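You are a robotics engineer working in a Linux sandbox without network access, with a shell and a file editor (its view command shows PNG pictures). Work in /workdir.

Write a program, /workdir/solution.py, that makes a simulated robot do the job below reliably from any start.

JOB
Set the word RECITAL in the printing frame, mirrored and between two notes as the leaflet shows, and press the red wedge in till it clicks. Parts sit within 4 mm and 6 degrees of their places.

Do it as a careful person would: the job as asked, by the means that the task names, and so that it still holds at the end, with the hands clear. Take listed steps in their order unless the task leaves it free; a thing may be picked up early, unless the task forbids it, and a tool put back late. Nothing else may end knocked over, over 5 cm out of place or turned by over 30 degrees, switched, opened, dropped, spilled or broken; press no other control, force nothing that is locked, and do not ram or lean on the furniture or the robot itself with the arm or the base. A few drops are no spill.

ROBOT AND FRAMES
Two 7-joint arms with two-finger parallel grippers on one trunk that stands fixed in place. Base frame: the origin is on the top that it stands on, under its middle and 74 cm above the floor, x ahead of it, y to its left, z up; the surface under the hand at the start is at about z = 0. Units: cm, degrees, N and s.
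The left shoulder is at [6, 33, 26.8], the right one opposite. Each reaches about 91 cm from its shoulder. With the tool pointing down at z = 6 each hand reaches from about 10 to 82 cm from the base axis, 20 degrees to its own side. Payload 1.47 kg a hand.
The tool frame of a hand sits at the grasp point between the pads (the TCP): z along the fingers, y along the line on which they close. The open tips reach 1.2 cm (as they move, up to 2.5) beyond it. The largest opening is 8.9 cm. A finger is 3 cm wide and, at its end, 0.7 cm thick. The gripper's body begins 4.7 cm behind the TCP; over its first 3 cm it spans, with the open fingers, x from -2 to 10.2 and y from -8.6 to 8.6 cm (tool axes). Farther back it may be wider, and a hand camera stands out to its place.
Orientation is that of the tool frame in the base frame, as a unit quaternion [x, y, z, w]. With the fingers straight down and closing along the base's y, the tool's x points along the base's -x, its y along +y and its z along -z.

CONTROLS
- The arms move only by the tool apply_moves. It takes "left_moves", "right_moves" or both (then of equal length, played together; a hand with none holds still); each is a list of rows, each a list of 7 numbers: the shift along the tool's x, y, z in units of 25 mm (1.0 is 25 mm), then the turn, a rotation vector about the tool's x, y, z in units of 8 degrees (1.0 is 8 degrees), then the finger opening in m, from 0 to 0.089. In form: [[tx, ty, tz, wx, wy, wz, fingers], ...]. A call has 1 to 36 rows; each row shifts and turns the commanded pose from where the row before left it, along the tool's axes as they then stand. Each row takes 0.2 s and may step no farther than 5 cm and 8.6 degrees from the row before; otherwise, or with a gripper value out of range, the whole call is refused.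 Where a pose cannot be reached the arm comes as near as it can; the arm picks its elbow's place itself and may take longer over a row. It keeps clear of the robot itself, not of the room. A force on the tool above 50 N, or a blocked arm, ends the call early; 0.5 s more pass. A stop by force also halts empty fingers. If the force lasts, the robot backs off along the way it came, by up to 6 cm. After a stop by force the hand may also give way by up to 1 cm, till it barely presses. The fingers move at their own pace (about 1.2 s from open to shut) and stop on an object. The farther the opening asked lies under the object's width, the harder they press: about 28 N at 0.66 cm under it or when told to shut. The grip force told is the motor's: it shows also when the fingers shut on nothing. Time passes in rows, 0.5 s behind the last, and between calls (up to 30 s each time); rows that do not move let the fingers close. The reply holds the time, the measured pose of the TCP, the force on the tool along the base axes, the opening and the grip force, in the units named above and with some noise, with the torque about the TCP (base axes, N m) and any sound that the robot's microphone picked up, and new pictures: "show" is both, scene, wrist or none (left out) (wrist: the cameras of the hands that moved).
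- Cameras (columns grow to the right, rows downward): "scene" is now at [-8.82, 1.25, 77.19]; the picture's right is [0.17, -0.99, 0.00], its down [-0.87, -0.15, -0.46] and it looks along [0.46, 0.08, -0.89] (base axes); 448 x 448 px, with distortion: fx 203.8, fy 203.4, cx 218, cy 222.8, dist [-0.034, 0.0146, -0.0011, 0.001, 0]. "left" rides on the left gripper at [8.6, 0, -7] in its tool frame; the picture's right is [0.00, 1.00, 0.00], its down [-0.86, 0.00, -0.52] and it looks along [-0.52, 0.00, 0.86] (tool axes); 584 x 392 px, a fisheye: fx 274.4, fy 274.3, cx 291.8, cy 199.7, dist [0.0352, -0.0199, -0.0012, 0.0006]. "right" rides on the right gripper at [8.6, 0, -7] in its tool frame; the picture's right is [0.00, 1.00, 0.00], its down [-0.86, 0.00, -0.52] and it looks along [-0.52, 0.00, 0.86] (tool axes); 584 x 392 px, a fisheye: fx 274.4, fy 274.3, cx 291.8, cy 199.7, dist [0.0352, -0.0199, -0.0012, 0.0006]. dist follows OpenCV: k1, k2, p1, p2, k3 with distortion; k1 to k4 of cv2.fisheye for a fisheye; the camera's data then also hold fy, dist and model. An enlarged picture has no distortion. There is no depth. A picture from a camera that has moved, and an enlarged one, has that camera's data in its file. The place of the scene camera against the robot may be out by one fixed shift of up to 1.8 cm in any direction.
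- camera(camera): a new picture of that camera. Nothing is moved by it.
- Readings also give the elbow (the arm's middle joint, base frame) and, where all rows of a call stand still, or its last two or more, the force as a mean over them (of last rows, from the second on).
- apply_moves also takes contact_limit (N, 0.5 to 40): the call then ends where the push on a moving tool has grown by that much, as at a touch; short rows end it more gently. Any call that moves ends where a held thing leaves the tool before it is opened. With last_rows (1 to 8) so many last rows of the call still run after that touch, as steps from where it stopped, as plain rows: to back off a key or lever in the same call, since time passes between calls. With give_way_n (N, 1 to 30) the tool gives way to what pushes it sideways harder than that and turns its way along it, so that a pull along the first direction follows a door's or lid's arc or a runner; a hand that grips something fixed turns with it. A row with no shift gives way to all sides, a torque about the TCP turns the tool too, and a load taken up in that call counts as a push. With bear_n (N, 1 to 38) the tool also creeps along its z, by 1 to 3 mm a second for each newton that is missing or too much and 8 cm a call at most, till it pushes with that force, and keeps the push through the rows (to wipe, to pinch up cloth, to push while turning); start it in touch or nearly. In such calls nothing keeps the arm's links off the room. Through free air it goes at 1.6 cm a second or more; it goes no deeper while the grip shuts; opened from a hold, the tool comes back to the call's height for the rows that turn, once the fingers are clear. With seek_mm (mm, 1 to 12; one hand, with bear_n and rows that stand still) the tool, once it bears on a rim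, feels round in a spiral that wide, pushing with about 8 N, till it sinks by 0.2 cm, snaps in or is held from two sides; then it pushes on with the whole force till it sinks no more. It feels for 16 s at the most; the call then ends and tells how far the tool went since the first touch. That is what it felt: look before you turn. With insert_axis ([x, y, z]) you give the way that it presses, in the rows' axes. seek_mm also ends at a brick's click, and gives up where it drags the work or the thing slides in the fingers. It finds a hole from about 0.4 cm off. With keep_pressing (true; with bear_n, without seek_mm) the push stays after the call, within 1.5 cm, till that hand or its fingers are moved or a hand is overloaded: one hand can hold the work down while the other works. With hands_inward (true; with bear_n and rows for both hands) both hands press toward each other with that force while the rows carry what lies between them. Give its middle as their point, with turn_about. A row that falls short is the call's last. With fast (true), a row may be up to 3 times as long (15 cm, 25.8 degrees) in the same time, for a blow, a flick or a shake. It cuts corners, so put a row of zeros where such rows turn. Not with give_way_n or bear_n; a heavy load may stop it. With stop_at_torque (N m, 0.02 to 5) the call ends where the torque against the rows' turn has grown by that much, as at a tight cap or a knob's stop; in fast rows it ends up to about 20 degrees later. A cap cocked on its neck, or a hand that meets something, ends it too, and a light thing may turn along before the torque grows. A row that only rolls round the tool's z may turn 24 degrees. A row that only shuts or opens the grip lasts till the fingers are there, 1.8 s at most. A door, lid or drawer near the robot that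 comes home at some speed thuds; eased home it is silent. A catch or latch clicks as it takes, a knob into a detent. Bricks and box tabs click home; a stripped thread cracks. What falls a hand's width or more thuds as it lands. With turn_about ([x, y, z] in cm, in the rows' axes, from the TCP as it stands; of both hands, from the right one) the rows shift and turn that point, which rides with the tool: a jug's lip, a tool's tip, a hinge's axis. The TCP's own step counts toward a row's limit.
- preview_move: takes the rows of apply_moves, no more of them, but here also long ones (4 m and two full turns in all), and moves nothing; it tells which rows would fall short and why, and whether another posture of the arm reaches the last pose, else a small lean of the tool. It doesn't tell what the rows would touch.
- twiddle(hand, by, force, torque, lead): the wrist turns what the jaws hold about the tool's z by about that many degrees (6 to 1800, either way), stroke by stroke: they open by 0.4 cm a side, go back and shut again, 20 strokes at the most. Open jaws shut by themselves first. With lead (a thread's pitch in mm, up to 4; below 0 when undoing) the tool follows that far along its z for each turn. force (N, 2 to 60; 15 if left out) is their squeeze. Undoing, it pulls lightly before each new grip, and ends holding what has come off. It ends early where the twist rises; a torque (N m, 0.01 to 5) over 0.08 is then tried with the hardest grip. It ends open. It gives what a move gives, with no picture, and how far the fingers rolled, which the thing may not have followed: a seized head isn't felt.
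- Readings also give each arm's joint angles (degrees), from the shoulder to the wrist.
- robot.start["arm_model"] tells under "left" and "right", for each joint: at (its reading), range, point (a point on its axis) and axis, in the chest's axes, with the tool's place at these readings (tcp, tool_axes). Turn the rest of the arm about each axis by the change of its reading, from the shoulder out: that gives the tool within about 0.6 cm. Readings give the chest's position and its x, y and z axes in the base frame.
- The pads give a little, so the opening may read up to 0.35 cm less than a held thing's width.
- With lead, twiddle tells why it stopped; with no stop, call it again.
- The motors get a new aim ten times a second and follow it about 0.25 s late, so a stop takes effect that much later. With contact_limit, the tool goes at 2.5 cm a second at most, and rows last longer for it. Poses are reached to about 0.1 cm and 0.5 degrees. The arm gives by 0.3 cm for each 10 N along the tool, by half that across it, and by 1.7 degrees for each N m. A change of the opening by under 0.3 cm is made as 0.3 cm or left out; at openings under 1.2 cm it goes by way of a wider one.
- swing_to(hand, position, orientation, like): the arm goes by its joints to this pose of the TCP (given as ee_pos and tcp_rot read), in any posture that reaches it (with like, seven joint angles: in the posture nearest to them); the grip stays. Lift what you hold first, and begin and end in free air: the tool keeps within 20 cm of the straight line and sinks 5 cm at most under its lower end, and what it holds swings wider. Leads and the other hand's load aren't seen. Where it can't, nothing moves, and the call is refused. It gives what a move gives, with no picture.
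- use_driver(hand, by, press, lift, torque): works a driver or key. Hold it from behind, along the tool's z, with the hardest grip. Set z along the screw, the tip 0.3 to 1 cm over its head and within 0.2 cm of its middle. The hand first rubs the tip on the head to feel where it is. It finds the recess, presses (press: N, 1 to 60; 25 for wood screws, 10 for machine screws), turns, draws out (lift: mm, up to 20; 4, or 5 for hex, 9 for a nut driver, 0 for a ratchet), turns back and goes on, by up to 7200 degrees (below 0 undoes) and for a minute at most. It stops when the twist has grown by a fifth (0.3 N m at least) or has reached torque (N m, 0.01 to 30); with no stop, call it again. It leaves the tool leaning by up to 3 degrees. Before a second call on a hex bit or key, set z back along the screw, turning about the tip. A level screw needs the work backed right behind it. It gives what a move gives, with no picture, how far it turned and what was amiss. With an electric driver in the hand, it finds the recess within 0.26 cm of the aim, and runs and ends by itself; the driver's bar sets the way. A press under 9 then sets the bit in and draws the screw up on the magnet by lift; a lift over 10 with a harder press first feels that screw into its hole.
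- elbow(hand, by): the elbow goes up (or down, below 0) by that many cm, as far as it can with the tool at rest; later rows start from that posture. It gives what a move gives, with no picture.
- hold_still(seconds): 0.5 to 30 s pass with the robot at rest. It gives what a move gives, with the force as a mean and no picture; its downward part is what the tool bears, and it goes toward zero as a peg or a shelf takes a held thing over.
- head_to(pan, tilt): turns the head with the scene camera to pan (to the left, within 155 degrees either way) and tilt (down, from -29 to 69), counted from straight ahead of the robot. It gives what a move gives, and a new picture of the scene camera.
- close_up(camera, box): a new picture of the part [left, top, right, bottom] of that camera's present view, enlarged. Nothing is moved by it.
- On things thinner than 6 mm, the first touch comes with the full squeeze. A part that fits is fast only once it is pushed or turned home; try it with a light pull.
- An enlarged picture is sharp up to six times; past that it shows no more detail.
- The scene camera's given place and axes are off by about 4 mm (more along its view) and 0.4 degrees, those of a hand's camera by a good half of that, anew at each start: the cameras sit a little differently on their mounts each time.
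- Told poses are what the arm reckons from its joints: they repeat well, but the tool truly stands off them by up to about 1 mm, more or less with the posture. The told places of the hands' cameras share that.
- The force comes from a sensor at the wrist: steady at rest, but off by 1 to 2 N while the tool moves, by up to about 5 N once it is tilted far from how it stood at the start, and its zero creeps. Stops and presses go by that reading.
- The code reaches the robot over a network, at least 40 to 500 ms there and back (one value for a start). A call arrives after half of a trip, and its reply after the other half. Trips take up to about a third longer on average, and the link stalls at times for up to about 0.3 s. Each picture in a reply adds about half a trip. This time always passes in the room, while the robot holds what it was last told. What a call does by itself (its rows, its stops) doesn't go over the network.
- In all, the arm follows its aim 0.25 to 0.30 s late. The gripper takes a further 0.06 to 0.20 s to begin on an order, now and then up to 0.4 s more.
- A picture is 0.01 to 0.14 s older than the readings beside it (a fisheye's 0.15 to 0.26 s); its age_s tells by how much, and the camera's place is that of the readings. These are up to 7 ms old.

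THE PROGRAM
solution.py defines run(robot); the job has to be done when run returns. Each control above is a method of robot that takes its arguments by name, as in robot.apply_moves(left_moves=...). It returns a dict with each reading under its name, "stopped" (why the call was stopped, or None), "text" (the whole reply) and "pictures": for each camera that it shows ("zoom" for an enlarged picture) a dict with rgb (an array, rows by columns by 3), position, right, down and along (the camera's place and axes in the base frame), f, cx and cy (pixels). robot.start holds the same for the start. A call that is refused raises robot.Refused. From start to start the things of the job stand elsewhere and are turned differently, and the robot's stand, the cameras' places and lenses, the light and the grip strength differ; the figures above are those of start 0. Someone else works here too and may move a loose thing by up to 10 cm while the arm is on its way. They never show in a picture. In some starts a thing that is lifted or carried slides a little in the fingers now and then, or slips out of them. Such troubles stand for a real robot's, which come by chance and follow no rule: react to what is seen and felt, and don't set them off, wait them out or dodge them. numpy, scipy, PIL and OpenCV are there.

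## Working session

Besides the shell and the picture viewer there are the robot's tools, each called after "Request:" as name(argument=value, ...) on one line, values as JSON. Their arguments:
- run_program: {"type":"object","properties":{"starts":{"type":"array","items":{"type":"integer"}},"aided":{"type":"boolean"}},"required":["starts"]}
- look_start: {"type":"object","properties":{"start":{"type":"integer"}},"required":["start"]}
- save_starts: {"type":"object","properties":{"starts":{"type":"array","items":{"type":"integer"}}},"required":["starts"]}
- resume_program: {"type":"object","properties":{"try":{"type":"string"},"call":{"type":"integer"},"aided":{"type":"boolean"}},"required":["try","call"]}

Start 0 reads:
clock: 0.0
left_ee_pos: [39.27, 24.47, 29.29]
left_tcp_rot: [0.0, 1.0, 0.0, 0.0]
left_wrist_force: [0.0, 0.0, 0.0]
left_ft_torque: [0.0, 0.0, 0.0]
left_grip_width: 8.89
left_finger_force: 0.0
left_joint angles: [35.8, -27.9, -17.4, 131.3, -8.3, 75.7, -157.6]
left_elbow: [-0.58, 39.71, 55.01]
right_ee_pos: [43.1, -16.95, 27.07]
right_tcp_rot: [0.001, 1.0, 0.0, 0.001]
right_wrist_force: [0.0, 0.0, 0.0]
right_ft_torque: [0.0, 0.0, 0.0]
right_grip_width: 8.89
right_finger_force: 0.0
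right_joint angles: [82.6, -23.8, -51.0, 123.8, -19.3, 72.7, -140.0]
right_elbow: [8.91, -42.3, 54.89]
chest position: [0.03, 0.01, 26.8]
chest axes: [[1.0, -0.0004, 0.0], [0.0004, 1.0, 0.0], [0.0, 0.0, 1.0]]
head pan, tilt: [9.9, 62.3]
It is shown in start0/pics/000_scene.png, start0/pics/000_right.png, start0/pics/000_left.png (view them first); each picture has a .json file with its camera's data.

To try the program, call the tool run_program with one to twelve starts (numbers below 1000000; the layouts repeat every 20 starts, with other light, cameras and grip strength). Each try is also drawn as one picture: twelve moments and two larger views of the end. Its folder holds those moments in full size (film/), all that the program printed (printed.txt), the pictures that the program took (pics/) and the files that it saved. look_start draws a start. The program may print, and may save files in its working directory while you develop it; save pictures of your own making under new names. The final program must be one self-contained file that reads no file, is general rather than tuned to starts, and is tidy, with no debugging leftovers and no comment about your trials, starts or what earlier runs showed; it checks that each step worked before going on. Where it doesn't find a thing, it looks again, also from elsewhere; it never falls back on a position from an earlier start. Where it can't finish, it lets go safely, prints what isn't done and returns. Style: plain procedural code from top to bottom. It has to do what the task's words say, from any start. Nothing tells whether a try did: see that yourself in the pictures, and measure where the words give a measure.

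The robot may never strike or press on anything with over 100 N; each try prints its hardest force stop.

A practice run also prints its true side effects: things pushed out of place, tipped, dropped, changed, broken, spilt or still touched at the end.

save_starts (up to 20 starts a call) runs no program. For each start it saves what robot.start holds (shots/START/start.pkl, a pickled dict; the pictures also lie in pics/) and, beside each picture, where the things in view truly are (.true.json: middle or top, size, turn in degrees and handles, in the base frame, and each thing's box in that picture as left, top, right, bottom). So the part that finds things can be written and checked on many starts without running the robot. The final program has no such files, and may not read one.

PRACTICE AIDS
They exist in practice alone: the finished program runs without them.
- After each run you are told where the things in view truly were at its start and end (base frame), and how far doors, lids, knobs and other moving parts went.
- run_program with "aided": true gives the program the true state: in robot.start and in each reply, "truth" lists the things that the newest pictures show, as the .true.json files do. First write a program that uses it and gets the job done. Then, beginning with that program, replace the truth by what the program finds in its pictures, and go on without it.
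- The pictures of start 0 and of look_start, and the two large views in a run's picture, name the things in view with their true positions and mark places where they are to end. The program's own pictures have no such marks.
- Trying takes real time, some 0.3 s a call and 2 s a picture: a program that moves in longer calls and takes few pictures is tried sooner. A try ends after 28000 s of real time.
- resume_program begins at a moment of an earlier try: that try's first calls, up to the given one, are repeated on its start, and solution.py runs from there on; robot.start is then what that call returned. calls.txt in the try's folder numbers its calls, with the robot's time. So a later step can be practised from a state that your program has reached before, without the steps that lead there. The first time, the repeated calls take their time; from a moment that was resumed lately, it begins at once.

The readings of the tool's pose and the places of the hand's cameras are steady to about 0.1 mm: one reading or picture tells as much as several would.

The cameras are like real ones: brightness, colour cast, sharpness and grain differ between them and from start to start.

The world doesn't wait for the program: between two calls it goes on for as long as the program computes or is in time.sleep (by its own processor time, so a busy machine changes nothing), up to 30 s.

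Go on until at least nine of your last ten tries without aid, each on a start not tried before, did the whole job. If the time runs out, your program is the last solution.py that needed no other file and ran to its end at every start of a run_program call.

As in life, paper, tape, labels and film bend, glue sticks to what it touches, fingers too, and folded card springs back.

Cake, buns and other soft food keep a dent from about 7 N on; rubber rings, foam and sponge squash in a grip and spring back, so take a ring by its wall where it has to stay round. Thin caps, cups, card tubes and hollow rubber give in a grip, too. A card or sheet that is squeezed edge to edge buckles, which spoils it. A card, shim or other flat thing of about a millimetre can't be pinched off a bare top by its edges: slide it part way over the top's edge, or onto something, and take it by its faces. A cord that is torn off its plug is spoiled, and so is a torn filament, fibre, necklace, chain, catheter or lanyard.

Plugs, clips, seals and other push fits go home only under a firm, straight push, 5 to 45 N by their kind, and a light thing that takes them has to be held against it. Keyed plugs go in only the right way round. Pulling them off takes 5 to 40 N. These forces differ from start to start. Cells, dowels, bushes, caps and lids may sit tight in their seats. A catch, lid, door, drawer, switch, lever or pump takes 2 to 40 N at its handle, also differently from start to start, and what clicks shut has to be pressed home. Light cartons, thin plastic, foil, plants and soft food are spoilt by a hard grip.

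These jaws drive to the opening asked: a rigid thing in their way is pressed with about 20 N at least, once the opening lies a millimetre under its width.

```bash
cd /workdir; ls -laR . | head -50; cat start0/pics/*.json; nproc; free -g; python3 -c "import cv2, numpy, scipy; print(cv2.__version__, numpy.__version__, scipy.__version__)"
```

```text
.:
total 16
drwxr-xr-x  4 agent agent 4096 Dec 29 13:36 .
drwxr-xr-x 22 root  root  4096 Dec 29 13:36 ..
drwxr-xr-x  2 agent agent 4096 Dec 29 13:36 pics
drwxr-xr-x  3 agent agent 4096 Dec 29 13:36 start0

./pics:
total 8
drwxr-xr-x 2 agent agent 4096 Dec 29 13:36 .
drwxr-xr-x 4 agent agent 4096 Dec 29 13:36 ..

./start0:
total 12
drwxr-xr-x 3 agent agent 4096 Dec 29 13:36 .
drwxr-xr-x 4 agent agent 4096 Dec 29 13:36 ..
drwxr-xr-x 2 agent agent 4096 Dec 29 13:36 pics

./start0/pics:
total 908
drwxr-xr-x 2 agent agent   4096 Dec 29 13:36 .
drwxr-xr-x 3 agent agent   4096 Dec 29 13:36 ..
-rw-r--r-- 1 agent agent    267 Jan  1  1970 000_left.json
-rw-r--r-- 1 agent agent 302776 Jan  1  1970 000_left.png
-rw-r--r-- 1 agent agent    270 Jan  1  1970 000_right.json
-rw-r--r-- 1 agent agent 306687 Jan  1  1970 000_right.png
-rw-r--r-- 1 agent agent    271 Jan  1  1970 000_scene.json
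-rw-r--r-- 1 agent agent 295436 Jan  1  1970 000_scene.png
{"position": [30.72, 24.6, 36.43], "right": [0.0002, 1.0, -0.0006], "down": [0.8566, 0.0003, 0.516], "along": [0.516, -0.0006, -0.8566], "f": 274.4, "cx": 291.8, "cy": 199.7, "fy": 274.3, "dist": [0.0352, -0.0199, -0.0012, 0.0006], "model": "fisheye", "age_s": 0.236}{"position": [34.51, -16.92, 34.12], "right": [0.0002, 1.0, -0.0012], "down": [0.8559, 0.0004, 0.5172], "along": [0.5172, -0.0011, -0.8559], "f": 274.4, "cx": 291.8, "cy": 199.7, "fy": 274.3, "dist": [0.0352, -0.0199, -0.0012, 0.0006], "model": "fisheye", "age_s": 0.18}{"position": [-8.82, 1.25, 77.19], "right": [0.1715, -0.9852, 0.0], "down": [-0.8724, -0.1518, -0.4647], "along": [0.4578, 0.0797, -0.8855], "f": 203.8, "cx": 218.0, "cy": 222.8, "fy": 203.4, "dist": [-0.034, 0.0146, -0.0011, 0.001, 0], "model": "radial", "age_s": 0.042}2
               total        used        free      shared  buff/cache   available
Mem:               3           0           3           0           0           3
Swap:              0           0           0
4.12.0 2.3.5 1.16.1
```

View /workdir/start0/pics/000_scene.png

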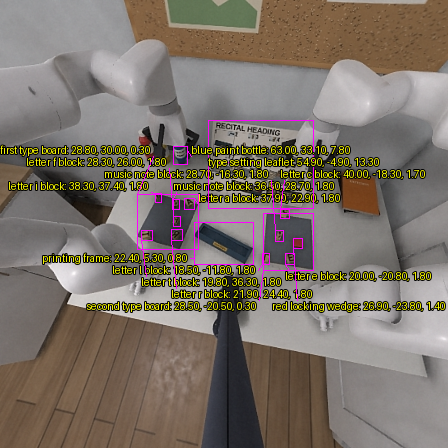

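View /workdir/start0/pics/000_right.png

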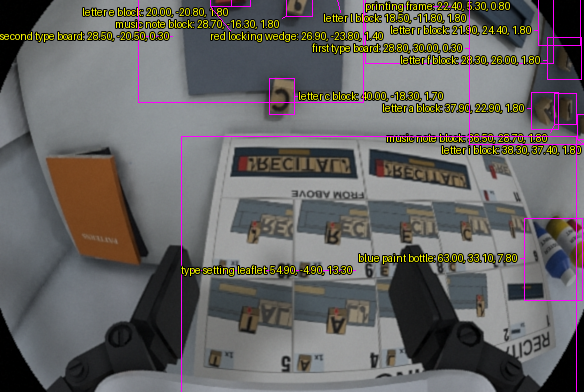

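View /workdir/start0/pics/000_left.png

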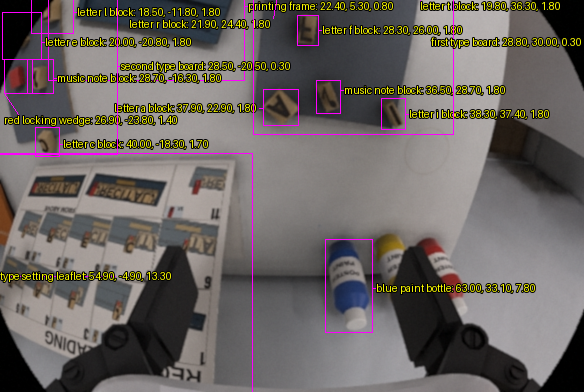

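Request:
save_starts(starts=[0,1,2,3,4,5,6,7,8,9,10,11,12,13,14,15,16,17,18,19])

```text
shots/0: start.pkl, pics/000_scene.true.json, pics/000_right.true.json, pics/000_left.true.json
shots/1: start.pkl, pics/000_scene.true.json, pics/000_right.true.json, pics/000_left.true.json
shots/2: start.pkl, pics/000_scene.true.json, pics/000_right.true.json, pics/000_left.true.json
shots/3: start.pkl, pics/000_scene.true.json, pics/000_right.true.json, pics/000_left.true.json
shots/4: start.pkl, pics/000_scene.true.json, pics/000_right.true.json, pics/000_left.true.json
shots/5: start.pkl, pics/000_scene.true.json, pics/000_right.true.json, pics/000_left.true.json
shots/6: start.pkl, pics/000_scene.true.json, pics/000_right.true.json, pics/000_left.true.json
shots/7: start.pkl, pics/000_scene.true.json, pics/000_right.true.json, pics/000_left.true.json
shots/8: start.pkl, pics/000_scene.true.json, pics/000_right.true.json, pics/000_left.true.json
shots/9: start.pkl, pics/000_scene.true.json, pics/000_right.true.json, pics/000_left.true.json
shots/10: start.pkl, pics/000_scene.true.json, pics/000_right.true.json, pics/000_left.true.json
shots/11: start.pkl, pics/000_scene.true.json, pics/000_right.true.json, pics/000_left.true.json
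shots/12: start.pkl, pics/000_scene.true.json, pics/000_right.true.json, pics/000_left.true.json
shots/13: start.pkl, pics/000_scene.true.json, pics/000_right.true.json, pics/000_left.true.json
shots/14: start.pkl, pics/000_scene.true.json, pics/000_right.true.json, pics/000_left.true.json
shots/15: start.pkl, pics/000_scene.true.json, pics/000_right.true.json, pics/000_left.true.json
shots/16: start.pkl, pics/000_scene.true.json, pics/000_right.true.json, pics/000_left.true.json
shots/17: start.pkl, pics/000_scene.true.json, pics/000_right.true.json, pics/000_left.true.json
shots/18: start.pkl, pics/000_scene.true.json, pics/000_right.true.json, pics/000_left.true.json
shots/19: start.pkl, pics/000_scene.true.json, pics/000_right.true.json, pics/000_left.true.json
```

```bash
cd /workdir; ls shots/0 shots/0/pics; cat shots/0/pics/000_scene.true.json; python3 -c "
import pickle
s=pickle.load(open('shots/0/start.pkl','rb'))
for k,v in s.items():
    if k=='pictures':
        for c,p in v.items(): print(c,{a:(b if a!='rgb' else b.shape) for a,b in p.items()})
    else: print(k,':',v)
"
```

```text
shots/0:
pics
start.pkl

shots/0/pics:
000_left.json
000_left.png
000_left.true.json
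000_right.json
000_right.png
000_right.true.json
000_scene.json
000_scene.png
000_scene.true.json
{"time_s": 0.0, "things": [{"name": "printing frame", "centre": [22.4, 5.3, 0.8], "size": [23.1, 6.9, 1.6], "yaw": -110.0, "tilt": 0, "foot_top_z": [0.0, 1.6], "box": [194, 222, 253, 264]}, {"name": "music note block", "centre": [36.5, 28.7, 1.8], "size": [1.7, 3.4, 2.3], "yaw": 112.0, "tilt": 0, "foot_top_z": [0.6, 2.9], "box": [173, 199, 179, 209]}, {"name": "letter l block", "centre": [18.5, -11.8, 1.8], "size": [2.0, 3.4, 2.3], "yaw": 85.0, "tilt": 0, "foot_top_z": [0.6, 2.9], "box": [262, 253, 269, 264]}, {"name": "letter a block", "centre": [37.9, 22.9, 1.8], "size": [2.8, 3.4, 2.3], "yaw": -45.0, "tilt": 0, "foot_top_z": [0.6, 2.9], "box": [184, 198, 194, 209]}, {"name": "letter t block", "centre": [19.8, 36.3, 1.8], "size": [2.6, 3.4, 2.3], "yaw": -158.0, "tilt": 0, "foot_top_z": [0.6, 2.9], "box": [141, 230, 152, 240]}, {"name": "letter i block", "centre": [38.3, 37.4, 1.8], "size": [1.2, 3.4, 2.3], "yaw": 124.0, "tilt": 0, "foot_top_z": [0.6, 2.9], "box": [155, 193, 161, 202]}, {"name": "letter c block", "centre": [40.0, -18.3, 1.7], "size": [2.3, 3.4, 2.3], "yaw": 78.0, "tilt": 17, "foot_top_z": [0.0, 3.3], "box": [280, 209, 289, 218]}, {"name": "letter e block", "centre": [20.0, -20.8, 1.8], "size": [2.2, 3.4, 2.3], "yaw": 111.0, "tilt": 0, "foot_top_z": [0.6, 2.9], "box": [285, 253, 294, 264]}, {"name": "letter r block", "centre": [21.9, 24.4, 1.8], "size": [2.4, 3.4, 2.3], "yaw": -119.0, "tilt": 0, "foot_top_z": [0.6, 2.9], "box": [171, 229, 182, 240]}, {"name": "music note block", "centre": [28.7, -16.3, 1.8], "size": [1.7, 3.4, 2.3], "yaw": 73.0, "tilt": 0, "foot_top_z": [0.6, 2.9], "box": [275, 230, 283, 241]}, {"name": "red locking wedge", "centre": [26.9,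 -23.8, 1.4], "size": [1.6, 3.2, 3.4], "yaw": 180.0, "tilt": 90, "foot_top_z": [0.6, 2.2], "box": [293, 238, 302, 248]}, {"name": "type setting leaflet", "centre": [54.9, -4.9, 13.3], "size": [42.0, 19.3, 26.5], "yaw": -91.0, "tilt": 0, "foot_top_z": [0.0, 26.5], "box": [208, 120, 313, 208]}, {"name": "letter f block", "centre": [28.3, 26.0, 1.8], "size": [1.8, 3.4, 2.3], "yaw": -97.0, "tilt": 0, "foot_top_z": [0.6, 2.9], "box": [173, 216, 180, 226]}, {"name": "second type board", "centre": [28.5, -20.5, 0.3], "size": [19.0, 22.0, 0.6], "yaw": -90.0, "tilt": 0, "foot_top_z": [0.0, 0.6], "box": [263, 213, 313, 270]}, {"name": "first type board", "centre": [28.8, 30.0, 0.3], "size": [19.0, 22.0, 0.6], "yaw": -97.0, "tilt": 0, "foot_top_z": [0.0, 0.6], "box": [137, 194, 198, 249]}, {"name": "blue paint bottle", "centre": [63.0, 33.1, 7.8], "size": [5.2, 5.2, 15.6], "yaw": -68.0, "tilt": 0, "foot_top_z": [0.0, 15.6], "box": [173, 146, 187, 164]}]}stopped : None
text : clock: 0.0
left_ee_pos: [39.27, 24.47, 29.29]
left_tcp_rot: [0.0, 1.0, 0.0, 0.0]
left_wrist_force: [0.0, 0.0, 0.0]
left_ft_torque: [0.0, 0.0, 0.0]
left_grip_width: 8.89
left_finger_force: 0.0
left_joint angles: [35.8, -27.9, -17.4, 131.3, -8.3, 75.7, -157.6]
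left_elbow: [-0.58, 39.71, 55.01]
right_ee_pos: [43.1, -16.95, 27.07]
right_tcp_rot: [0.001, 1.0, 0.0, 0.001]
right_wrist_force: [0.0, 0.0, 0.0]
right_ft_torque: [0.0, 0.0, 0.0]
right_grip_width: 8.89
right_finger_force: 0.0
right_joint angles: [82.6, -23.8, -51.0, 123.8, -19.3, 72.7, -140.0]
right_elbow: [8.91, -42.3, 54.89]
chest position: [0.03, 0.01, 26.8]
chest axes: [[1.0, -0.0004, 0.0], [0.0004, 1.0, 0.0], [0.0, 0.0, 1.0]]
head pan, tilt: [9.9, 62.3]
clock : 0.0
left_ee_pos : [39.27, 24.47, 29.29]
left_tcp_rot : [0.0, 1.0, 0.0, 0.0]
left_wrist_force : [0.0, 0.0, 0.0]
left_ft_torque : [0.0, 0.0, 0.0]
left_grip_width : 8.89
left_finger_force : 0.0
left_joint angles : [35.8, -27.9, -17.4, 131.3, -8.3, 75.7, -157.6]
left_elbow : [-0.58, 39.71, 55.01]
right_ee_pos : [43.1, -16.95, 27.07]
right_tcp_rot : [0.001, 1.0, 0.0, 0.001]
right_wrist_force : [0.0, 0.0, 0.0]
right_ft_torque : [0.0, 0.0, 0.0]
right_grip_width : 8.89
right_finger_force : 0.0
right_joint angles : [82.6, -23.8, -51.0, 123.8, -19.3, 72.7, -140.0]
right_elbow : [8.91, -42.3, 54.89]
chest position : [0.03, 0.01, 26.8]
chest axes : [[1.0, -0.0004, 0.0], [0.0004, 1.0, 0.0], [0.0, 0.0, 1.0]]
head pan, tilt : [9.9, 62.3]
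scene {'position': array([-8.82,  1.25, 77.19]), 'right': array([ 0.1715, -0.9852,  0.    ]), 'down': array([-0.8724, -0.1518, -0.4647]), 'along': array([ 0.4578,  0.0797, -0.8855]), 'f': 203.8, 'cx': 218.0, 'cy': 222.8, 'fy': 203.4, 'dist': array([-0.034 ,  0.0146, -0.0011,  0.001 ,  0.    ]), 'model': 'radial', 'age_s': 0.042, 'rgb': (448, 448, 3)}
right {'position': array([ 34.51, -16.92,  34.12]), 'right': array([ 2.0e-04,  1.0e+00, -1.2e-03]), 'down': array([8.559e-01, 4.000e-04, 5.172e-01]), 'along': array([ 0.5172, -0.0011, -0.8559]), 'f': 274.4, 'cx': 291.8, 'cy': 199.7, 'fy': 274.3, 'dist': array([ 0.0352, -0.0199, -0.0012,  0.0006]), 'model': 'fisheye', 'age_s': 0.18, 'rgb': (392, 584, 3)}
left {'position': array([30.72, 24.6 , 36.43]), 'right': array([ 2.e-04,  1.e+00, -6.e-04]), 'down': array([8.566e-01, 3.000e-04, 5.160e-01]), 'along': array([ 5.160e-01, -6.000e-04, -8.566e-01]), 'f': 274.4, 'cx': 291.8, 'cy': 199.7, 'fy': 274.3, 'dist': array([ 0.0352, -0.0199, -0.0012,  0.0006]), 'model': 'fisheye', 'age_s': 0.236, 'rgb': (392, 584, 3)}
arm_model : {'left': {'at': [35.8, -27.93, -17.42, 131.32, -8.33, 75.66, -157.64], 'range': [[-175.0, 175.0], [-116.0, 118.0], [-175.0, 175.0], [-3.0, 181.0], [-175.0, 175.0], [-95.0, 178.0], [-175.0, 175.0]], 'point': [[6.0, 33.0, 0.0], [6.0, 33.0, 0.0], [-5.13, 41.03, 25.89], [-0.62, 39.71, 28.24], [32.24, 27.39, 27.18], [32.24, 27.39, 27.18], [39.27, 24.5, 17.48]], 'axis': [[0.0, 0.0, -1.0], [0.585, 0.811, 0.0], [0.3798, -0.274, -0.8835], [0.3437, 0.9286, -0.1402], [-0.8958, 0.369, 0.2478], [0.3809, 0.9246, 0.0001], [0.0001, -0.0002, 1.0]], 'slides': [False, False, False, False, False, False, False], 'tcp': [39.27, 24.5, 2.5], 'tool_axes': [[-1.0, 0.0005, 0.0001], [0.0005, 1.0, 0.0002], [-0.0001, 0.0002, -1.0]]}, 'right':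 {'at': [82.58, -23.82, -51.02, 123.77, -19.25, 72.67, -139.96], 'range': [[-175.0, 175.0], [-116.0, 118.0], [-175.0, 175.0], [-3.0, 181.0], [-175.0, 175.0], [-95.0, 178.0], [-175.0, 175.0]], 'point': [[6.0, -33.0, 0.0], [6.0, -33.0, 0.0], [4.47, -44.73, 26.81], [8.91, -42.26, 28.14], [37.27, -21.81, 24.95], [37.27, -21.81, 24.95], [43.1, -16.93, 15.25]], 'axis': [[0.0, 0.0, 1.0], [-0.9916, 0.1292, 0.0], [-0.0522, -0.4004, 0.9149], [-0.5319, 0.7865, 0.3139], [0.7316, 0.6135, -0.2973], [-0.6427, 0.7661, -0.0009], [0.001, -0.0004, -1.0]], 'slides': [False, False, False, False, False, False, False], 'tcp': [43.12, -16.93, 0.27], 'tool_axes': [[-1.0, 0.0007, -0.001], [0.0007, 1.0, -0.0004], [0.001, -0.0004, -1.0]]}}
```

```bash
cd /workdir; python3 -c "
import json,glob
for s in range(20):
    th={}
    out=[]
    seen=set()
    for c in ['scene','left','right']:
        for t in json.load(open(f'shots/{s}/pics/000_{c}.true.json'))['things']:
            k=(t['name'],tuple(t['centre']))
            if k in seen: continue
            seen.add(k); out.append(t)
    print('== start',s)
    for t in sorted(out,key=lambda t:t['name']):
        print('  ',t['name'],t['centre'],t['size'],t['yaw'],t['tilt'],[ (k,v) for k,v in t.items() if k not in ('name','centre','size','yaw','tilt','box','foot_top_z')] or '')
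"

```

```text
== start 0
   blue paint bottle [63.0, 33.1, 7.8] [5.2, 5.2, 15.6] -68.0 0 
   first type board [28.8, 30.0, 0.3] [19.0, 22.0, 0.6] -97.0 0 
   letter a block [37.9, 22.9, 1.8] [2.8, 3.4, 2.3] -45.0 0 
   letter c block [40.0, -18.3, 1.7] [2.3, 3.4, 2.3] 78.0 17 
   letter e block [20.0, -20.8, 1.8] [2.2, 3.4, 2.3] 111.0 0 
   letter f block [28.3, 26.0, 1.8] [1.8, 3.4, 2.3] -97.0 0 
   letter i block [38.3, 37.4, 1.8] [1.2, 3.4, 2.3] 124.0 0 
   letter l block [18.5, -11.8, 1.8] [2.0, 3.4, 2.3] 85.0 0 
   letter r block [21.9, 24.4, 1.8] [2.4, 3.4, 2.3] -119.0 0 
   letter t block [19.8, 36.3, 1.8] [2.6, 3.4, 2.3] -158.0 0 
   music note block [36.5, 28.7, 1.8] [1.7, 3.4, 2.3] 112.0 0 
   music note block [28.7, -16.3, 1.8] [1.7, 3.4, 2.3] 73.0 0 
   printing frame [22.4, 5.3, 0.8] [23.1, 6.9, 1.6] -110.0 0 
   red locking wedge [26.9, -23.8, 1.4] [1.6, 3.2, 3.4] 180.0 90 
   second type board [28.5, -20.5, 0.3] [19.0, 22.0, 0.6] -90.0 0 
   type setting leaflet [54.9, -4.9, 13.3] [42.0, 19.3, 26.5] -91.0 0 
== start 1
   blue paint bottle [58.0, 18.1, 7.8] [5.2, 5.2, 15.6] -68.0 0 
   letter a block [35.1, 23.6, 1.6] [2.8, 3.4, 2.3] 113.0 14 
   letter c block [30.7, -32.5, 1.8] [2.3, 3.4, 2.3] 109.0 0 
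   letter e block [29.2, -44.0, 1.8] [2.2, 3.4, 2.3] -173.0 0 
   letter f block [23.7, 11.5, 1.8] [1.8, 3.4, 2.3] -89.0 0 
   letter i block [30.7, 5.1, 1.2] [1.2, 3.4, 2.3] 83.0 0 
   letter l block [22.0, -33.4, 1.8] [2.0, 3.4, 2.3] 176.0 0 
   letter r block [19.5, 23.4, 1.8] [2.4, 3.4, 2.3] -74.0 0 
   letter t block [3.0, 21.2, 1.2] [2.6, 3.4, 2.3] -172.0 0 
   music note block [26.5, 25.0, 1.8] [1.7, 3.4, 2.3] -15.0 0 
   music note block [30.7, -26.9, 1.8] [1.7, 3.4, 2.3] -109.0 0 
   orange jotter [51.5, -66.5, 1.8] [14.8, 21.0, 1.2] -95.0 0 
   printing frame [16.5, -8.5, 0.8] [23.1, 6.9, 1.6] -82.0 0 
   red locking wedge [15.8, -25.4, 1.4] [1.6, 3.2, 3.4] 79.0 90 
   second type board [23.9, -34.9, 0.3] [19.0, 22.0, 0.6] -94.0 0 
   type setting leaflet [52.6, -21.8, 13.3] [42.0, 19.3, 26.5] -87.0 0 
== start 2
   blue paint bottle [68.0, 23.1, 7.8] [5.2, 5.2, 15.6] -68.0 0 
   first type board [33.5, 20.5, 0.3] [19.0, 22.0, 0.6] -90.0 0 
   letter a block [40.3, 24.8, 1.8] [2.8, 3.4, 2.3] 109.0 0 
   letter c block [42.3, -33.8, 1.8] [2.3, 3.4, 2.3] 86.0 0 
   letter e block [39.8, -38.1, 1.8] [2.2, 3.4, 2.3] -68.0 0 
   letter f block [33.5, 16.5, 1.8] [1.8, 3.4, 2.3] -90.0 0 
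   letter i block [34.5, 22.3, 1.8] [1.2, 3.4, 2.3] -17.0 0 
   letter l block [22.5, -34.1, 1.8] [2.0, 3.4, 2.3] 38.0 0 
   letter r block [27.1, 27.2, 1.8] [2.4, 3.4, 2.3] 103.0 0 
   letter t block [16.2, 20.5, 1.2] [2.6, 3.4, 2.3] 173.0 0 
   music note block [39.0, 12.2, 1.8] [1.7, 3.4, 2.3] -67.0 0 
   music note block [36.8, -21.8, 1.8] [1.7, 3.4, 2.3] 95.0 0 
   printing frame [30.8, -2.7, 0.8] [23.1, 6.9, 1.6] 179.0 0 
   red locking wedge [31.9, -22.5, 1.4] [1.6, 3.2, 3.4] 55.0 90 
   second type board [33.5, -30.5, 0.3] [19.0, 22.0, 0.6] -90.0 0 
   type setting leaflet [60.2, -8.2, 13.3] [42.0, 19.3, 26.5] -102.0 0 
== start 3
   blue paint bottle [68.0, 23.1, 7.8] [5.2, 5.2, 15.6] -68.0 0 
   first type board [34.6, 19.6, 0.3] [19.0, 22.0, 0.6] -95.0 0 
   letter a block [25.7, 16.1, 1.8] [2.8, 3.4, 2.3] 65.0 0 
   letter c block [22.8, -25.8, 1.8] [2.3, 3.4, 2.3] -80.0 0 
   letter e block [21.5, -41.0, 1.1] [2.2, 3.4, 2.3] 11.0 90 
   letter f block [34.2, 15.6, 1.8] [1.8, 3.4, 2.3] -95.0 0 
   letter i block [38.3, 30.0, 1.5] [1.2, 3.4, 2.3] 132.0 14 
   letter l block [33.3, -21.1, 1.5] [2.0, 3.4, 2.3] -49.0 14 
   letter r block [40.8, 10.2, 1.8] [2.4, 3.4, 2.3] 101.0 0 
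   letter t block [16.3, 19.6, 1.2] [2.6, 3.4, 2.3] -175.0 0 
   music note block [32.0, 31.5, 0.9] [1.7, 3.4, 2.3] 78.0 90 
   music note block [39.3, -36.5, 1.8] [1.7, 3.4, 2.3] 165.0 0 
   printing frame [25.1, -4.1, 0.8] [23.1, 6.9, 1.6] 24.0 0 
   red locking wedge [29.3, -34.5, 1.4] [1.6, 3.2, 3.4] 166.0 90 
   second type board [34.1, -31.7, 0.3] [19.0, 22.0, 0.6] -83.0 0 
   type setting leaflet [63.1, -6.9, 13.3] [42.0, 19.3, 26.5] -88.0 0 
== start 4
   blue paint bottle [68.0, 18.1, 7.8] [5.2, 5.2, 15.6] -68.0 0 
   first type board [33.3, 14.6, 0.3] [19.0, 22.0, 0.6] -92.0 0 
   letter a block [37.9, 7.6, 1.8] [2.8, 3.4, 2.3] 87.0 0 
   letter c block [38.9, -29.8, 1.8] [2.3, 3.4, 2.3] -125.0 0 
   letter e block [41.0, -38.8, 1.8] [2.2, 3.4, 2.3] 107.0 0 
   letter f block [33.2, 10.6, 1.8] [1.8, 3.4, 2.3] -92.0 0 
   letter i block [33.6, 22.9, 1.8] [1.2, 3.4, 2.3] 32.0 0 
   letter l block [44.6, -43.7, 1.8] [2.0, 3.4, 2.3] 147.0 0 
   letter r block [23.1, 9.3, 1.8] [2.4, 3.4, 2.3] -95.0 0 
   letter t block [20.6, 22.3, 1.5] [2.6, 3.4, 2.3] 47.0 9 
   music note block [30.9, 15.2, 1.8] [1.7, 3.4, 2.3] -111.0 0 
   music note block [27.4, -26.6, 1.2] [1.7, 3.4, 2.3] -142.0 0 
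   printing frame [28.8, -8.3, 0.8] [23.1, 6.9, 1.6] -144.0 0 
   red locking wedge [25.1, -32.9, 1.4] [1.6, 3.2, 3.4] -116.0 90 
   second type board [33.8, -37.5, 0.3] [19.0, 22.0, 0.6] -86.0 0 
   type setting leaflet [61.1, -17.4, 13.3] [42.0, 19.3, 26.5] -82.0 0 
== start 5
   blue paint bottle [58.0, 23.1, 7.8] [5.2, 5.2, 15.6] -68.0 0 Traceback (most recent call last):
  File "<string>", line 14, in <module>
    print('  ',t['name'],t['centre'],t['size'],t['yaw'],t['tilt'],[ (k,v) for k,v in t.items() if k not in ('name','centre','size','yaw','tilt','box','foot_top_z')] or '')
                                     ~^^^^^^^^
KeyError: 'size'
```

```bash
cd /workdir; mkdir -p v; python3 -c "
import pickle,cv2,numpy as np
ims=[]
for s in range(20):
    p=pickle.load(open(f'shots/{s}/start.pkl','rb'))
    im=p['pictures']['scene']['rgb']
    print(s,im.shape,p['pictures']['left']['rgb'].shape,p['head pan, tilt'],p['left_ee_pos'],p['right_ee_pos'],p['chest position'],p['pictures']['scene']['position'], p['pictures']['left']['f'])
    im=cv2.resize(im,(448,448))[:,:,::-1].copy()
    cv2.putText(im,str(s),(5,25),0,0.8,(0,255,255),2)
    ims.append(im)
for k in range(2):
    g=ims[k*12:k*12+12]
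    while len(g)<12: g.append(np.zeros_like(ims[0]))
    cv2.imwrite(f'v/all{k}.png',np.vstack([np.hstack(g[i*4:i*4+4]) for i in range(3)]))
"

```

```text
0 (448, 448, 3) (392, 584, 3) [9.9, 62.3] [39.27, 24.47, 29.29] [43.1, -16.95, 27.07] [0.03, 0.01, 26.8] [-8.82  1.25 77.19] 274.4
1 (448, 448, 3) (392, 584, 3) [-12.0, 60.8] [45.73, -7.1, 25.09] [36.16, -51.51, 33.86] [-0.01, -0.01, 26.77] [-8.66 -1.56 77.38] 274.4
2 (448, 448, 3) (392, 584, 3) [-10.1, 59.1] [45.88, 6.05, 24.6] [43.13, -26.13, 26.97] [0.01, 0.0, 26.8] [-8.37 -1.35 77.6 ] 274.4
3 (448, 448, 3) (392, 584, 3) [-7.6, 63.9] [45.96, 5.09, 34.4] [36.53, -28.46, 32.95] [0.01, -0.0, 26.79] [-9.01 -0.94 76.99] 274.4
4 (448, 448, 3) (392, 584, 3) [-3.7, 62.4] [46.31, 1.28, 34.5] [36.78, -38.01, 31.58] [0.01, 0.0, 26.8] [-8.74 -0.47 77.18] 274.4
5 (448, 448, 3) (392, 584, 3) [-4.4, 66.5] [46.24, -1.82, 30.94] [8.52, -62.27, 28.75] [0.02, 0.02, 26.79] [-9.36 -0.51 76.69] 274.4
6 (448, 448, 3) (392, 584, 3) [-4.5, 64.3] [38.59, 6.52, 32.77] [41.61, -33.41, 28.34] [-0.0, -0.01, 26.81] [-9.02 -0.54 76.94] 274.4
7 (448, 448, 3) (392, 584, 3) [-2.2, 62.9] [38.69, 6.17, 32.87] [45.13, -39.42, 29.82] [0.02, -0.0, 26.79] [-8.81 -0.28 77.11] 274.4
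8 (448, 448, 3) (392, 584, 3) [24.8, 57.0] [18.65, 71.02, 29.53] [46.16, 2.04, 29.54] [0.01, -0.02, 26.8] [-8.7   3.37 77.9 ] 274.4
9 (448, 448, 3) (392, 584, 3) [-1.0, 53.7] [38.69, 6.12, 33.27] [41.85, -39.87, 30.43] [0.01, -0.02, 26.8] [-7.52 -0.16 78.38] 274.4
10 (448, 448, 3) (392, 584, 3) [-2.2, 60.9] [46.21, 2.92, 24.79] [40.54, -34.75, 26.15] [-0.01, -0.01, 26.82] [-8.51 -0.28 77.37] 274.4
11 (448, 448, 3) (392, 584, 3) [-7.4, 63.0] [45.62, 7.78, 25.88] [45.88, -40.08, 28.86] [0.0, -0.01, 26.79] [-8.87 -0.92 77.1 ] 274.4
12 (448, 448, 3) (392, 584, 3) [-11.1, 65.4] [46.22, -1.27, 34.03] [34.08, -51.84, 33.79] [0.0, 0.0, 26.81] [-9.3  -1.3  76.81] 274.4
13 (448, 448, 3) (392, 584, 3) [-5.5, 55.1] [45.87, 6.13, 34.22] [38.05, -26.31, 33.43] [0.01, -0.0, 26.81] [-7.74 -0.79 78.17] 274.4
14 (448, 448, 3) (392, 584, 3) [-5.4, 65.6] [46.27, -0.54, 24.96] [43.15, -49.17, 24.76] [-0.02, 0.01, 26.81] [-9.24 -0.63 76.78] 274.4
15 (448, 448, 3) (392, 584, 3) [-0.4, 56.3] [42.24, 18.89, 30.36] [45.3, -22.84, 26.0] [-0.01, 0.01, 26.81] [-7.86e+00 -5.00e-02  7.80e+01] 274.4
16 (448, 448, 3) (392, 584, 3) [-13.8, 58.3] [38.63, 6.16, 34.15] [36.9, -28.04, 32.64] [-0.0, 0.02, 26.81] [-8.36 -1.87 77.72] 274.4
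17 (448, 448, 3) (392, 584, 3) [2.3, 63.8] [38.44, 7.23, 34.16] [38.86, -25.16, 29.57] [0.0, -0.0, 26.79] [-8.94  0.28 77.01] 274.4
18 (448, 448, 3) (392, 584, 3) [1.3, 63.6] [36.62, 13.85, 33.04] [44.11, -25.26, 26.24] [-0.01, -0.01, 26.8] [-8.9   0.16 77.03] 274.4
19 (448, 448, 3) (392, 584, 3) [30.3, 62.5] [6.86, 73.03, 27.91] [45.99, 5.24, 27.21] [-0.01, -0.0, 26.81] [-9.73  3.66 77.16] 274.4
```

```bash
cd /workdir; python3 -c "
import json,glob
for s in range(5,20):
    th={}
    out=[]
    seen=set()
    for c in ['scene','left','right']:
        for t in json.load(open(f'shots/{s}/pics/000_{c}.true.json'))['things']:
            k=(t['name'],tuple(t.get('centre',())))
            if k in seen: continue
            seen.add(k); out.append(t)
    print('== start',s)
    for t in sorted(out,key=lambda t:t['name']):
        if 'size' not in t: print('  ',t); continue
        print('  ',t['name'].replace('letter ','').replace(' block',''),t['centre'],t['yaw'],t['tilt'] or '', t['size'] if not any(w in t['name'] for w in ('block','wedge','board','leaflet','frame','bottle')) else '')
"

```

```text
== start 5
   blue paint bottle [58.0, 23.1, 7.8] -68.0  
   {'name': 'closet door', 'centre': [-7.3, -76.6, 31.7], 'handles': [[-44.0, -72.4, 26.0]], 'moves': 'slides', 'axis': [1.0, 0.0, 0.0], 'now': 88.0, 'shut_open': [0.0, 88.0], 'box': [347, 141, 452, 438]}
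   a [29.9, 29.6, 1.8] 121.0  
   c [25.2, -24.4, 1.8] 56.0  
   e [18.3, -39.6, 1.8] -128.0  
   f [23.5, 16.5, 1.8] -90.0  
   i [18.3, 12.0, 1.8] 7.0  
   l [23.6, -40.5, 1.7] -162.0 18 
   r [29.0, 18.1, 1.8] 178.0  
   t [3.1, 21.7, 1.2] -37.0  
   music note [21.0, 29.9, 1.8] -160.0  
   music note [29.3, -34.8, 1.8] -151.0  
   printing frame [21.0, -4.3, 0.8] 56.0  
   red locking wedge [22.3, -34.2, 1.4] -49.0 90 
   type setting leaflet [54.6, -11.9, 13.3] -90.0  
   yellow paint bottle [56.8, 31.3, 7.8] -82.0  
== start 6
   blue paint bottle [63.0, 23.1, 7.8] -68.0  
   first type board [29.3, 22.9, 0.3] -74.0  
   a [38.0, 16.1, 1.8] -68.0  
   c [21.1, -33.4, 1.8] -23.0  
   e [34.5, -31.5, 1.8] -10.0  
   f [30.4, 19.1, 1.8] -74.0  
   i [35.5, 21.3, 1.8] -162.0  
   l [39.9, -26.8, 1.8] -59.0  
   r [24.6, 19.8, 1.8] 165.0  
   t [17.2, 26.7, 1.8] -153.0  
   music note [30.1, 29.5, 1.8] 173.0  
   music note [40.8, -19.3, 0.9] 33.0 90 
   printing frame [23.9, -5.1, 0.8] 95.0  
   red locking wedge [28.2, -22.7, 1.3] 97.0 75 
   second type board [31.0, -32.4, 0.3] -83.0  
   type setting leaflet [59.1, -16.6, 13.3] -92.0  
== start 7
   first type board [38.2, 23.6, 0.3] -109.0  
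   a [45.5, 19.7, 1.8] -73.0  
   c [39.7, -29.7, 1.8] -32.0  
   e [44.0, -40.1, 1.5] -121.0 12 
   f [36.9, 19.8, 1.8] -109.0  
   i [23.3, 13.0, 1.2] 16.0  
   l [24.0, -27.0, 1.8] -163.0  
   r [37.1, 30.6, 1.8] 154.0  
   t [15.6, 21.6, 1.2] -18.0  
   music note [37.9, 14.3, 1.8] 110.0  
   music note [39.7, -18.9, 0.9] -88.0 90 
   orange jotter [61.5, -61.5, 1.8] -95.0  [14.8, 21.0, 1.2]
   printing frame [25.7, -8.8, 0.8] -1.0  
   red locking wedge [30.6, -35.8, 1.4] -64.0 90 
   second type board [35.5, -30.6, 0.3] -82.0  
   type setting leaflet [62.3, -12.8, 13.3] -94.0  
== start 8
   first type board [28.5, 45.5, 0.3] -90.0  
   a [36.7, 45.2, 1.8] 59.0  
   c [20.0, -10.7, 1.8] 142.0  
   e [41.0, -2.7, 1.4] -171.0 18 
   f [28.5, 41.5, 1.8] -90.0  
   i [35.3, 52.0, 1.8] 38.0  
   l [33.1, 0.1, 1.8] 76.0  
   r [17.9, 35.3, 1.6] 100.0 20 
   t [6.3, 50.5, 1.2] 152.0  
   music note [37.1, 34.0, 0.9] -81.0 90 
   music note [37.5, -11.6, 1.8] -54.0  
   printing frame [26.0, 19.0, 0.8] -88.0  
   red locking wedge [19.7, -4.9, 1.4] -174.0 90 
   second type board [28.5, -5.5, 0.3] -90.0  
   type setting leaflet [57.4, 21.5, 13.3] -87.0  
== start 9
   first type board [34.0, 19.6, 0.3] -94.0  
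   a [45.7, 18.0, 1.6] -68.0 14 
   c [44.8, -34.4, 1.8] 96.0  
   e [30.1, -30.9, 1.8] -161.0  
   f [33.8, 15.7, 1.8] -94.0  
   i [38.8, 19.8, 1.8] 91.0  
   l [37.3, -35.5, 1.8] 37.0  
   r [24.0, 13.7, 1.8] 178.0  
   t [17.9, 33.3, 1.2] 109.0  
   music note [40.1, 26.2, 1.8] 27.0  
   music note [26.5, -19.0, 1.2] -114.0  
   orange jotter [61.5, -61.5, 1.8] -95.0  [14.8, 21.0, 1.2]
   printing frame [32.4, -5.1, 0.8] -159.0  
   red locking wedge [29.6, -26.2, 1.4] -37.0 90 
   second type board [33.4, -31.7, 0.3] -75.0  
   type setting leaflet [60.9, -8.1, 13.3] -91.0  
== start 10
   blue paint bottle [68.0, 23.1, 7.8] -68.0  
   first type board [33.5, 20.5, 0.3] -90.0  
   a [45.0, 17.0, 1.7] -140.0 15 
   c [42.6, -21.2, 1.8] -131.0  
   e [45.0, -36.5, 1.7] 93.0 21 
   f [33.5, 16.5, 1.8] -90.0  
   i [45.3, 29.5, 1.6] 80.0 16 
   l [36.7, -37.0, 1.8] 139.0  
   r [21.4, 13.6, 1.5] 86.0 14 
   t [16.0, 22.1, 1.2] -103.0  
   music note [37.0, 21.7, 1.8] 149.0  
   music note [25.6, -24.3, 1.8] 173.0  
   printing frame [27.9, -6.3, 0.8] 149.0  
   red locking wedge [26.1, -32.5, 2.3] -87.0  
   second type board [33.1, -28.2, 0.3] -87.0  
   type setting leaflet [61.1, -8.6, 13.3] -90.0  
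== start 11
   blue paint bottle [68.0, 23.1, 7.8] -68.0  
   first type board [33.5, 20.8, 0.3] -87.0  
   a [43.8, 18.2, 1.8] 11.0  
   c [39.2, -21.5, 1.8] 162.0  
   e [33.1, -41.0, 1.2] 39.0  
   f [33.7, 16.9, 1.8] -87.0  
   i [30.4, 12.6, 1.8] -48.0  
   l [26.6, -26.1, 1.8] 171.0  
   r [22.2, 11.5, 1.6] -20.0 16 
   t [16.8, 21.1, 1.2] -13.0  
   music note [29.4, 27.4, 1.8] -16.0  
   music note [44.5, -29.2, 1.8] -176.0  
   printing frame [27.2, -3.5, 0.8] 55.0  
   red locking wedge [28.7, -32.9, 1.4] -161.0 90 
   second type board [34.4, -27.2, 0.3] -87.0  
   type setting leaflet [59.4, -4.6, 13.3] -93.0  
== start 12
   blue paint bottle [63.0, 18.1, 7.8] -68.0  
   first type board [28.5, 15.5, 0.3] -90.0  
   a [40.6, 12.2, 1.5] 175.0 17 
   c [27.6, -25.0, 1.6] 146.0 14 
   e [25.9, -37.9, 1.8] 98.0  
   f [28.5, 11.5, 1.8] -90.0  
   i [33.3, 23.4, 1.8] -70.0  
   l [32.7, -44.4, 1.8] -6.0  
   r [19.4, 8.7, 1.8] -70.0  
   t [6.8, 20.9, 1.2] -63.0  
   music note [36.0, 6.1, 1.8] -112.0  
   music note [19.6, -24.7, 1.6] -18.0 17 
   printing frame [20.3, -8.9, 0.8] 125.0  
   red locking wedge [25.1, -32.6, 1.4] 77.0 90 
   second type board [28.1, -35.2, 0.3] -93.0  
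   type setting leaflet [54.8, -16.4, 13.3] -87.0  
== start 13
   blue paint bottle [68.0, 28.1, 7.8] -68.0  
   first type board [36.0, 26.7, 0.3] -89.0  
   a [43.7, 30.5, 1.8] -141.0  
   c [25.1, -15.7, 1.8] -123.0  
   e [20.9, -34.2, 1.2] -2.0  
   f [36.1, 22.7, 1.8] -89.0  
   i [29.1, 16.2, 1.5] -137.0 16 
   l [37.1, -33.1, 1.8] -18.0  
   r [34.5, 15.2, 1.5] -30.0 11 
   t [26.7, 30.1, 1.8] 15.0  
   music note [33.2, 35.9, 1.8] 124.0  
   music note [45.2, -23.8, 1.5] -111.0 12 
   printing frame [25.1, -3.1, 0.8] -30.0  
   red locking wedge [28.6, -27.2, 1.4] 150.0 90 
   second type board [33.0, -24.1, 0.3] -86.0  
   type setting leaflet [62.0, -7.7, 13.3] -96.0  
== start 14
   black jotter [56.5, -61.5, 0.6] -87.0  [14.8, 21.0, 1.2]
   a [38.4, 22.2, 1.8] 17.0  
   c [32.5, -32.0, 1.8] -129.0  
   e [38.3, -30.3, 1.8] -49.0  
   f [28.5, 16.5, 1.8] -90.0  
   i [34.2, 9.8, 1.5] -142.0 14 
   l [19.1, -22.6, 1.8] -65.0  
   r [16.9, 9.6, 1.5] 101.0 18 
   t [17.9, 24.0, 1.8] 71.0  
   music note [23.0, 24.9, 1.8] -23.0  
   music note [32.2, -23.1, 1.8] 130.0  
   orange jotter [56.5, -61.5, 1.8] -95.0  [14.8, 21.0, 1.2]
   printing frame [20.2, -6.5, 0.8] -134.0  
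   red locking wedge [24.0, -32.5, 1.4] -91.0 90 
   second type board [29.6, -30.9, 0.3] -84.0  
   type setting leaflet [59.3, -9.4, 13.3] -88.0  
== start 15
   blue paint bottle [68.0, 33.1, 7.8] -68.0  
   first type board [33.5, 30.5, 0.3] -90.0  
   a [40.4, 35.7, 1.8] 156.0  
   c [29.6, -22.0, 1.8] -77.0  
   e [45.6, -23.1, 1.5] 79.0 13 
   f [33.5, 26.5, 1.8] -90.0  
   i [46.4, 21.4, 0.6] -7.0 90 
   l [24.3, -29.2, 1.8] -162.0  
   r [25.8, 21.5, 1.8] -117.0  
   t [25.7, 38.3, 1.8] -168.0  
   music note [44.0, 42.4, 0.9] -8.0 90 
   music note [24.1, -18.4, 1.8] 41.0  
   printing frame [31.6, 3.5, 0.8] -106.0  
   red locking wedge [26.8, -12.7, 1.4] 107.0 90 
   second type board [33.5, -20.5, 0.3] -90.0  
   type setting leaflet [60.0, 5.0, 13.3] -93.0  
== start 16
   blue paint bottle [63.0, 23.1, 7.8] -68.0  
   first type board [29.4, 20.8, 0.3] -83.0  
   a [35.5, 22.4, 1.8] -28.0  
   c [17.6, -25.6, 1.8] 46.0  
   e [39.2, -29.9, 1.8] -90.0  
   f [29.9, 16.8, 1.8] -83.0  
   i [26.8, 28.3, 1.8] 100.0  
   l [35.1, -40.4, 1.6] 115.0 19 
   r [18.4, 14.2, 1.6] -106.0 14 
   t [18.0, 27.4, 1.8] 148.0  
   music note [34.2, 13.0, 1.8] 131.0  
   music note [28.5, -24.9, 1.8] -109.0  
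   printing frame [21.0, -4.5, 0.8] -54.0  
   red locking wedge [27.4, -19.9, 1.3] 88.0 101 
   second type board [28.3, -30.0, 0.3] -92.0  
   type setting leaflet [58.0, -6.8, 13.3] -86.0  
== start 17
   blue paint bottle [68.0, 23.1, 7.8] -68.0  
   first type board [33.5, 20.5, 0.3] -90.0  
   a [30.7, 30.8, 1.6] -70.0 15 
   c [34.6, -20.2, 1.8] -115.0  
   e [41.5, -33.5, 1.8] -174.0  
   f [33.5, 16.5, 1.8] -90.0  
   i [33.0, 11.6, 1.8] -80.0  
   l [44.3, -21.2, 1.8] 165.0  
   r [43.5, 17.3, 1.8] 117.0  
   t [11.6, 20.1, 1.2] -59.0  
   music note [26.9, 11.4, 1.8] -68.0  
   music note [26.8, -26.5, 1.8] -107.0  
   printing frame [25.3, -3.3, 0.8] -8.0  
   red locking wedge [29.0, -31.9, 1.4] 87.0 90 
   second type board [34.0, -27.9, 0.3] -94.0  
   type setting leaflet [60.7, -11.6, 13.3] -99.0  
== start 18
   blue paint bottle [63.0, 28.1, 7.8] -68.0  
   first type board [28.9, 25.0, 0.3] -95.0  
   a [38.4, 23.6, 1.8] -102.0  
   c [39.3, -29.0, 1.8] -33.0  
   e [19.6, -24.8, 1.8] -168.0  
   f [28.5, 21.0, 1.8] -95.0  
   i [31.3, 33.3, 1.8] -70.0  
   l [18.2, -16.5, 1.6] -168.0 18 
   r [20.1, 18.3, 1.8] 30.0  
   t [17.6, 29.3, 1.6] 78.0 17 
   music note [39.3, 34.1, 1.7] 134.0 18 
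   music note [36.3, -34.9, 1.8] -41.0  
   printing frame [23.1, 0.3, 0.8] 128.0  
   red locking wedge [24.3, -15.7, 1.2] 92.0 81 
   second type board [29.8, -26.2, 0.3] -88.0  
   type setting leaflet [54.4, -0.5, 13.3] -86.0  
== start 19
   first type board [28.5, 45.5, 0.3] -90.0  
   a [17.5, 35.5, 1.7] 28.0 15 
   c [29.0, 3.6, 1.8] -108.0  
   e [37.7, -4.1, 1.8] 156.0  
   i [37.7, 52.7, 1.8] 148.0  
   l [28.3, -10.1, 1.8] -123.0  
   r [23.2, 37.2, 1.8] -173.0  
   t [6.3, 57.6, 1.2] -91.0  
   music note [29.5, 36.7, 1.8] -43.0  
   music note [20.7, -13.4, 1.8] 122.0  
   printing frame [22.7, 15.0, 0.8] -168.0  
   red locking wedge [20.9, -3.7, 1.4] 178.0 90 
   second type board [28.5, -5.5, 0.3] -90.0  
   type setting leaflet [54.3, 14.0, 13.3] -83.0  
```

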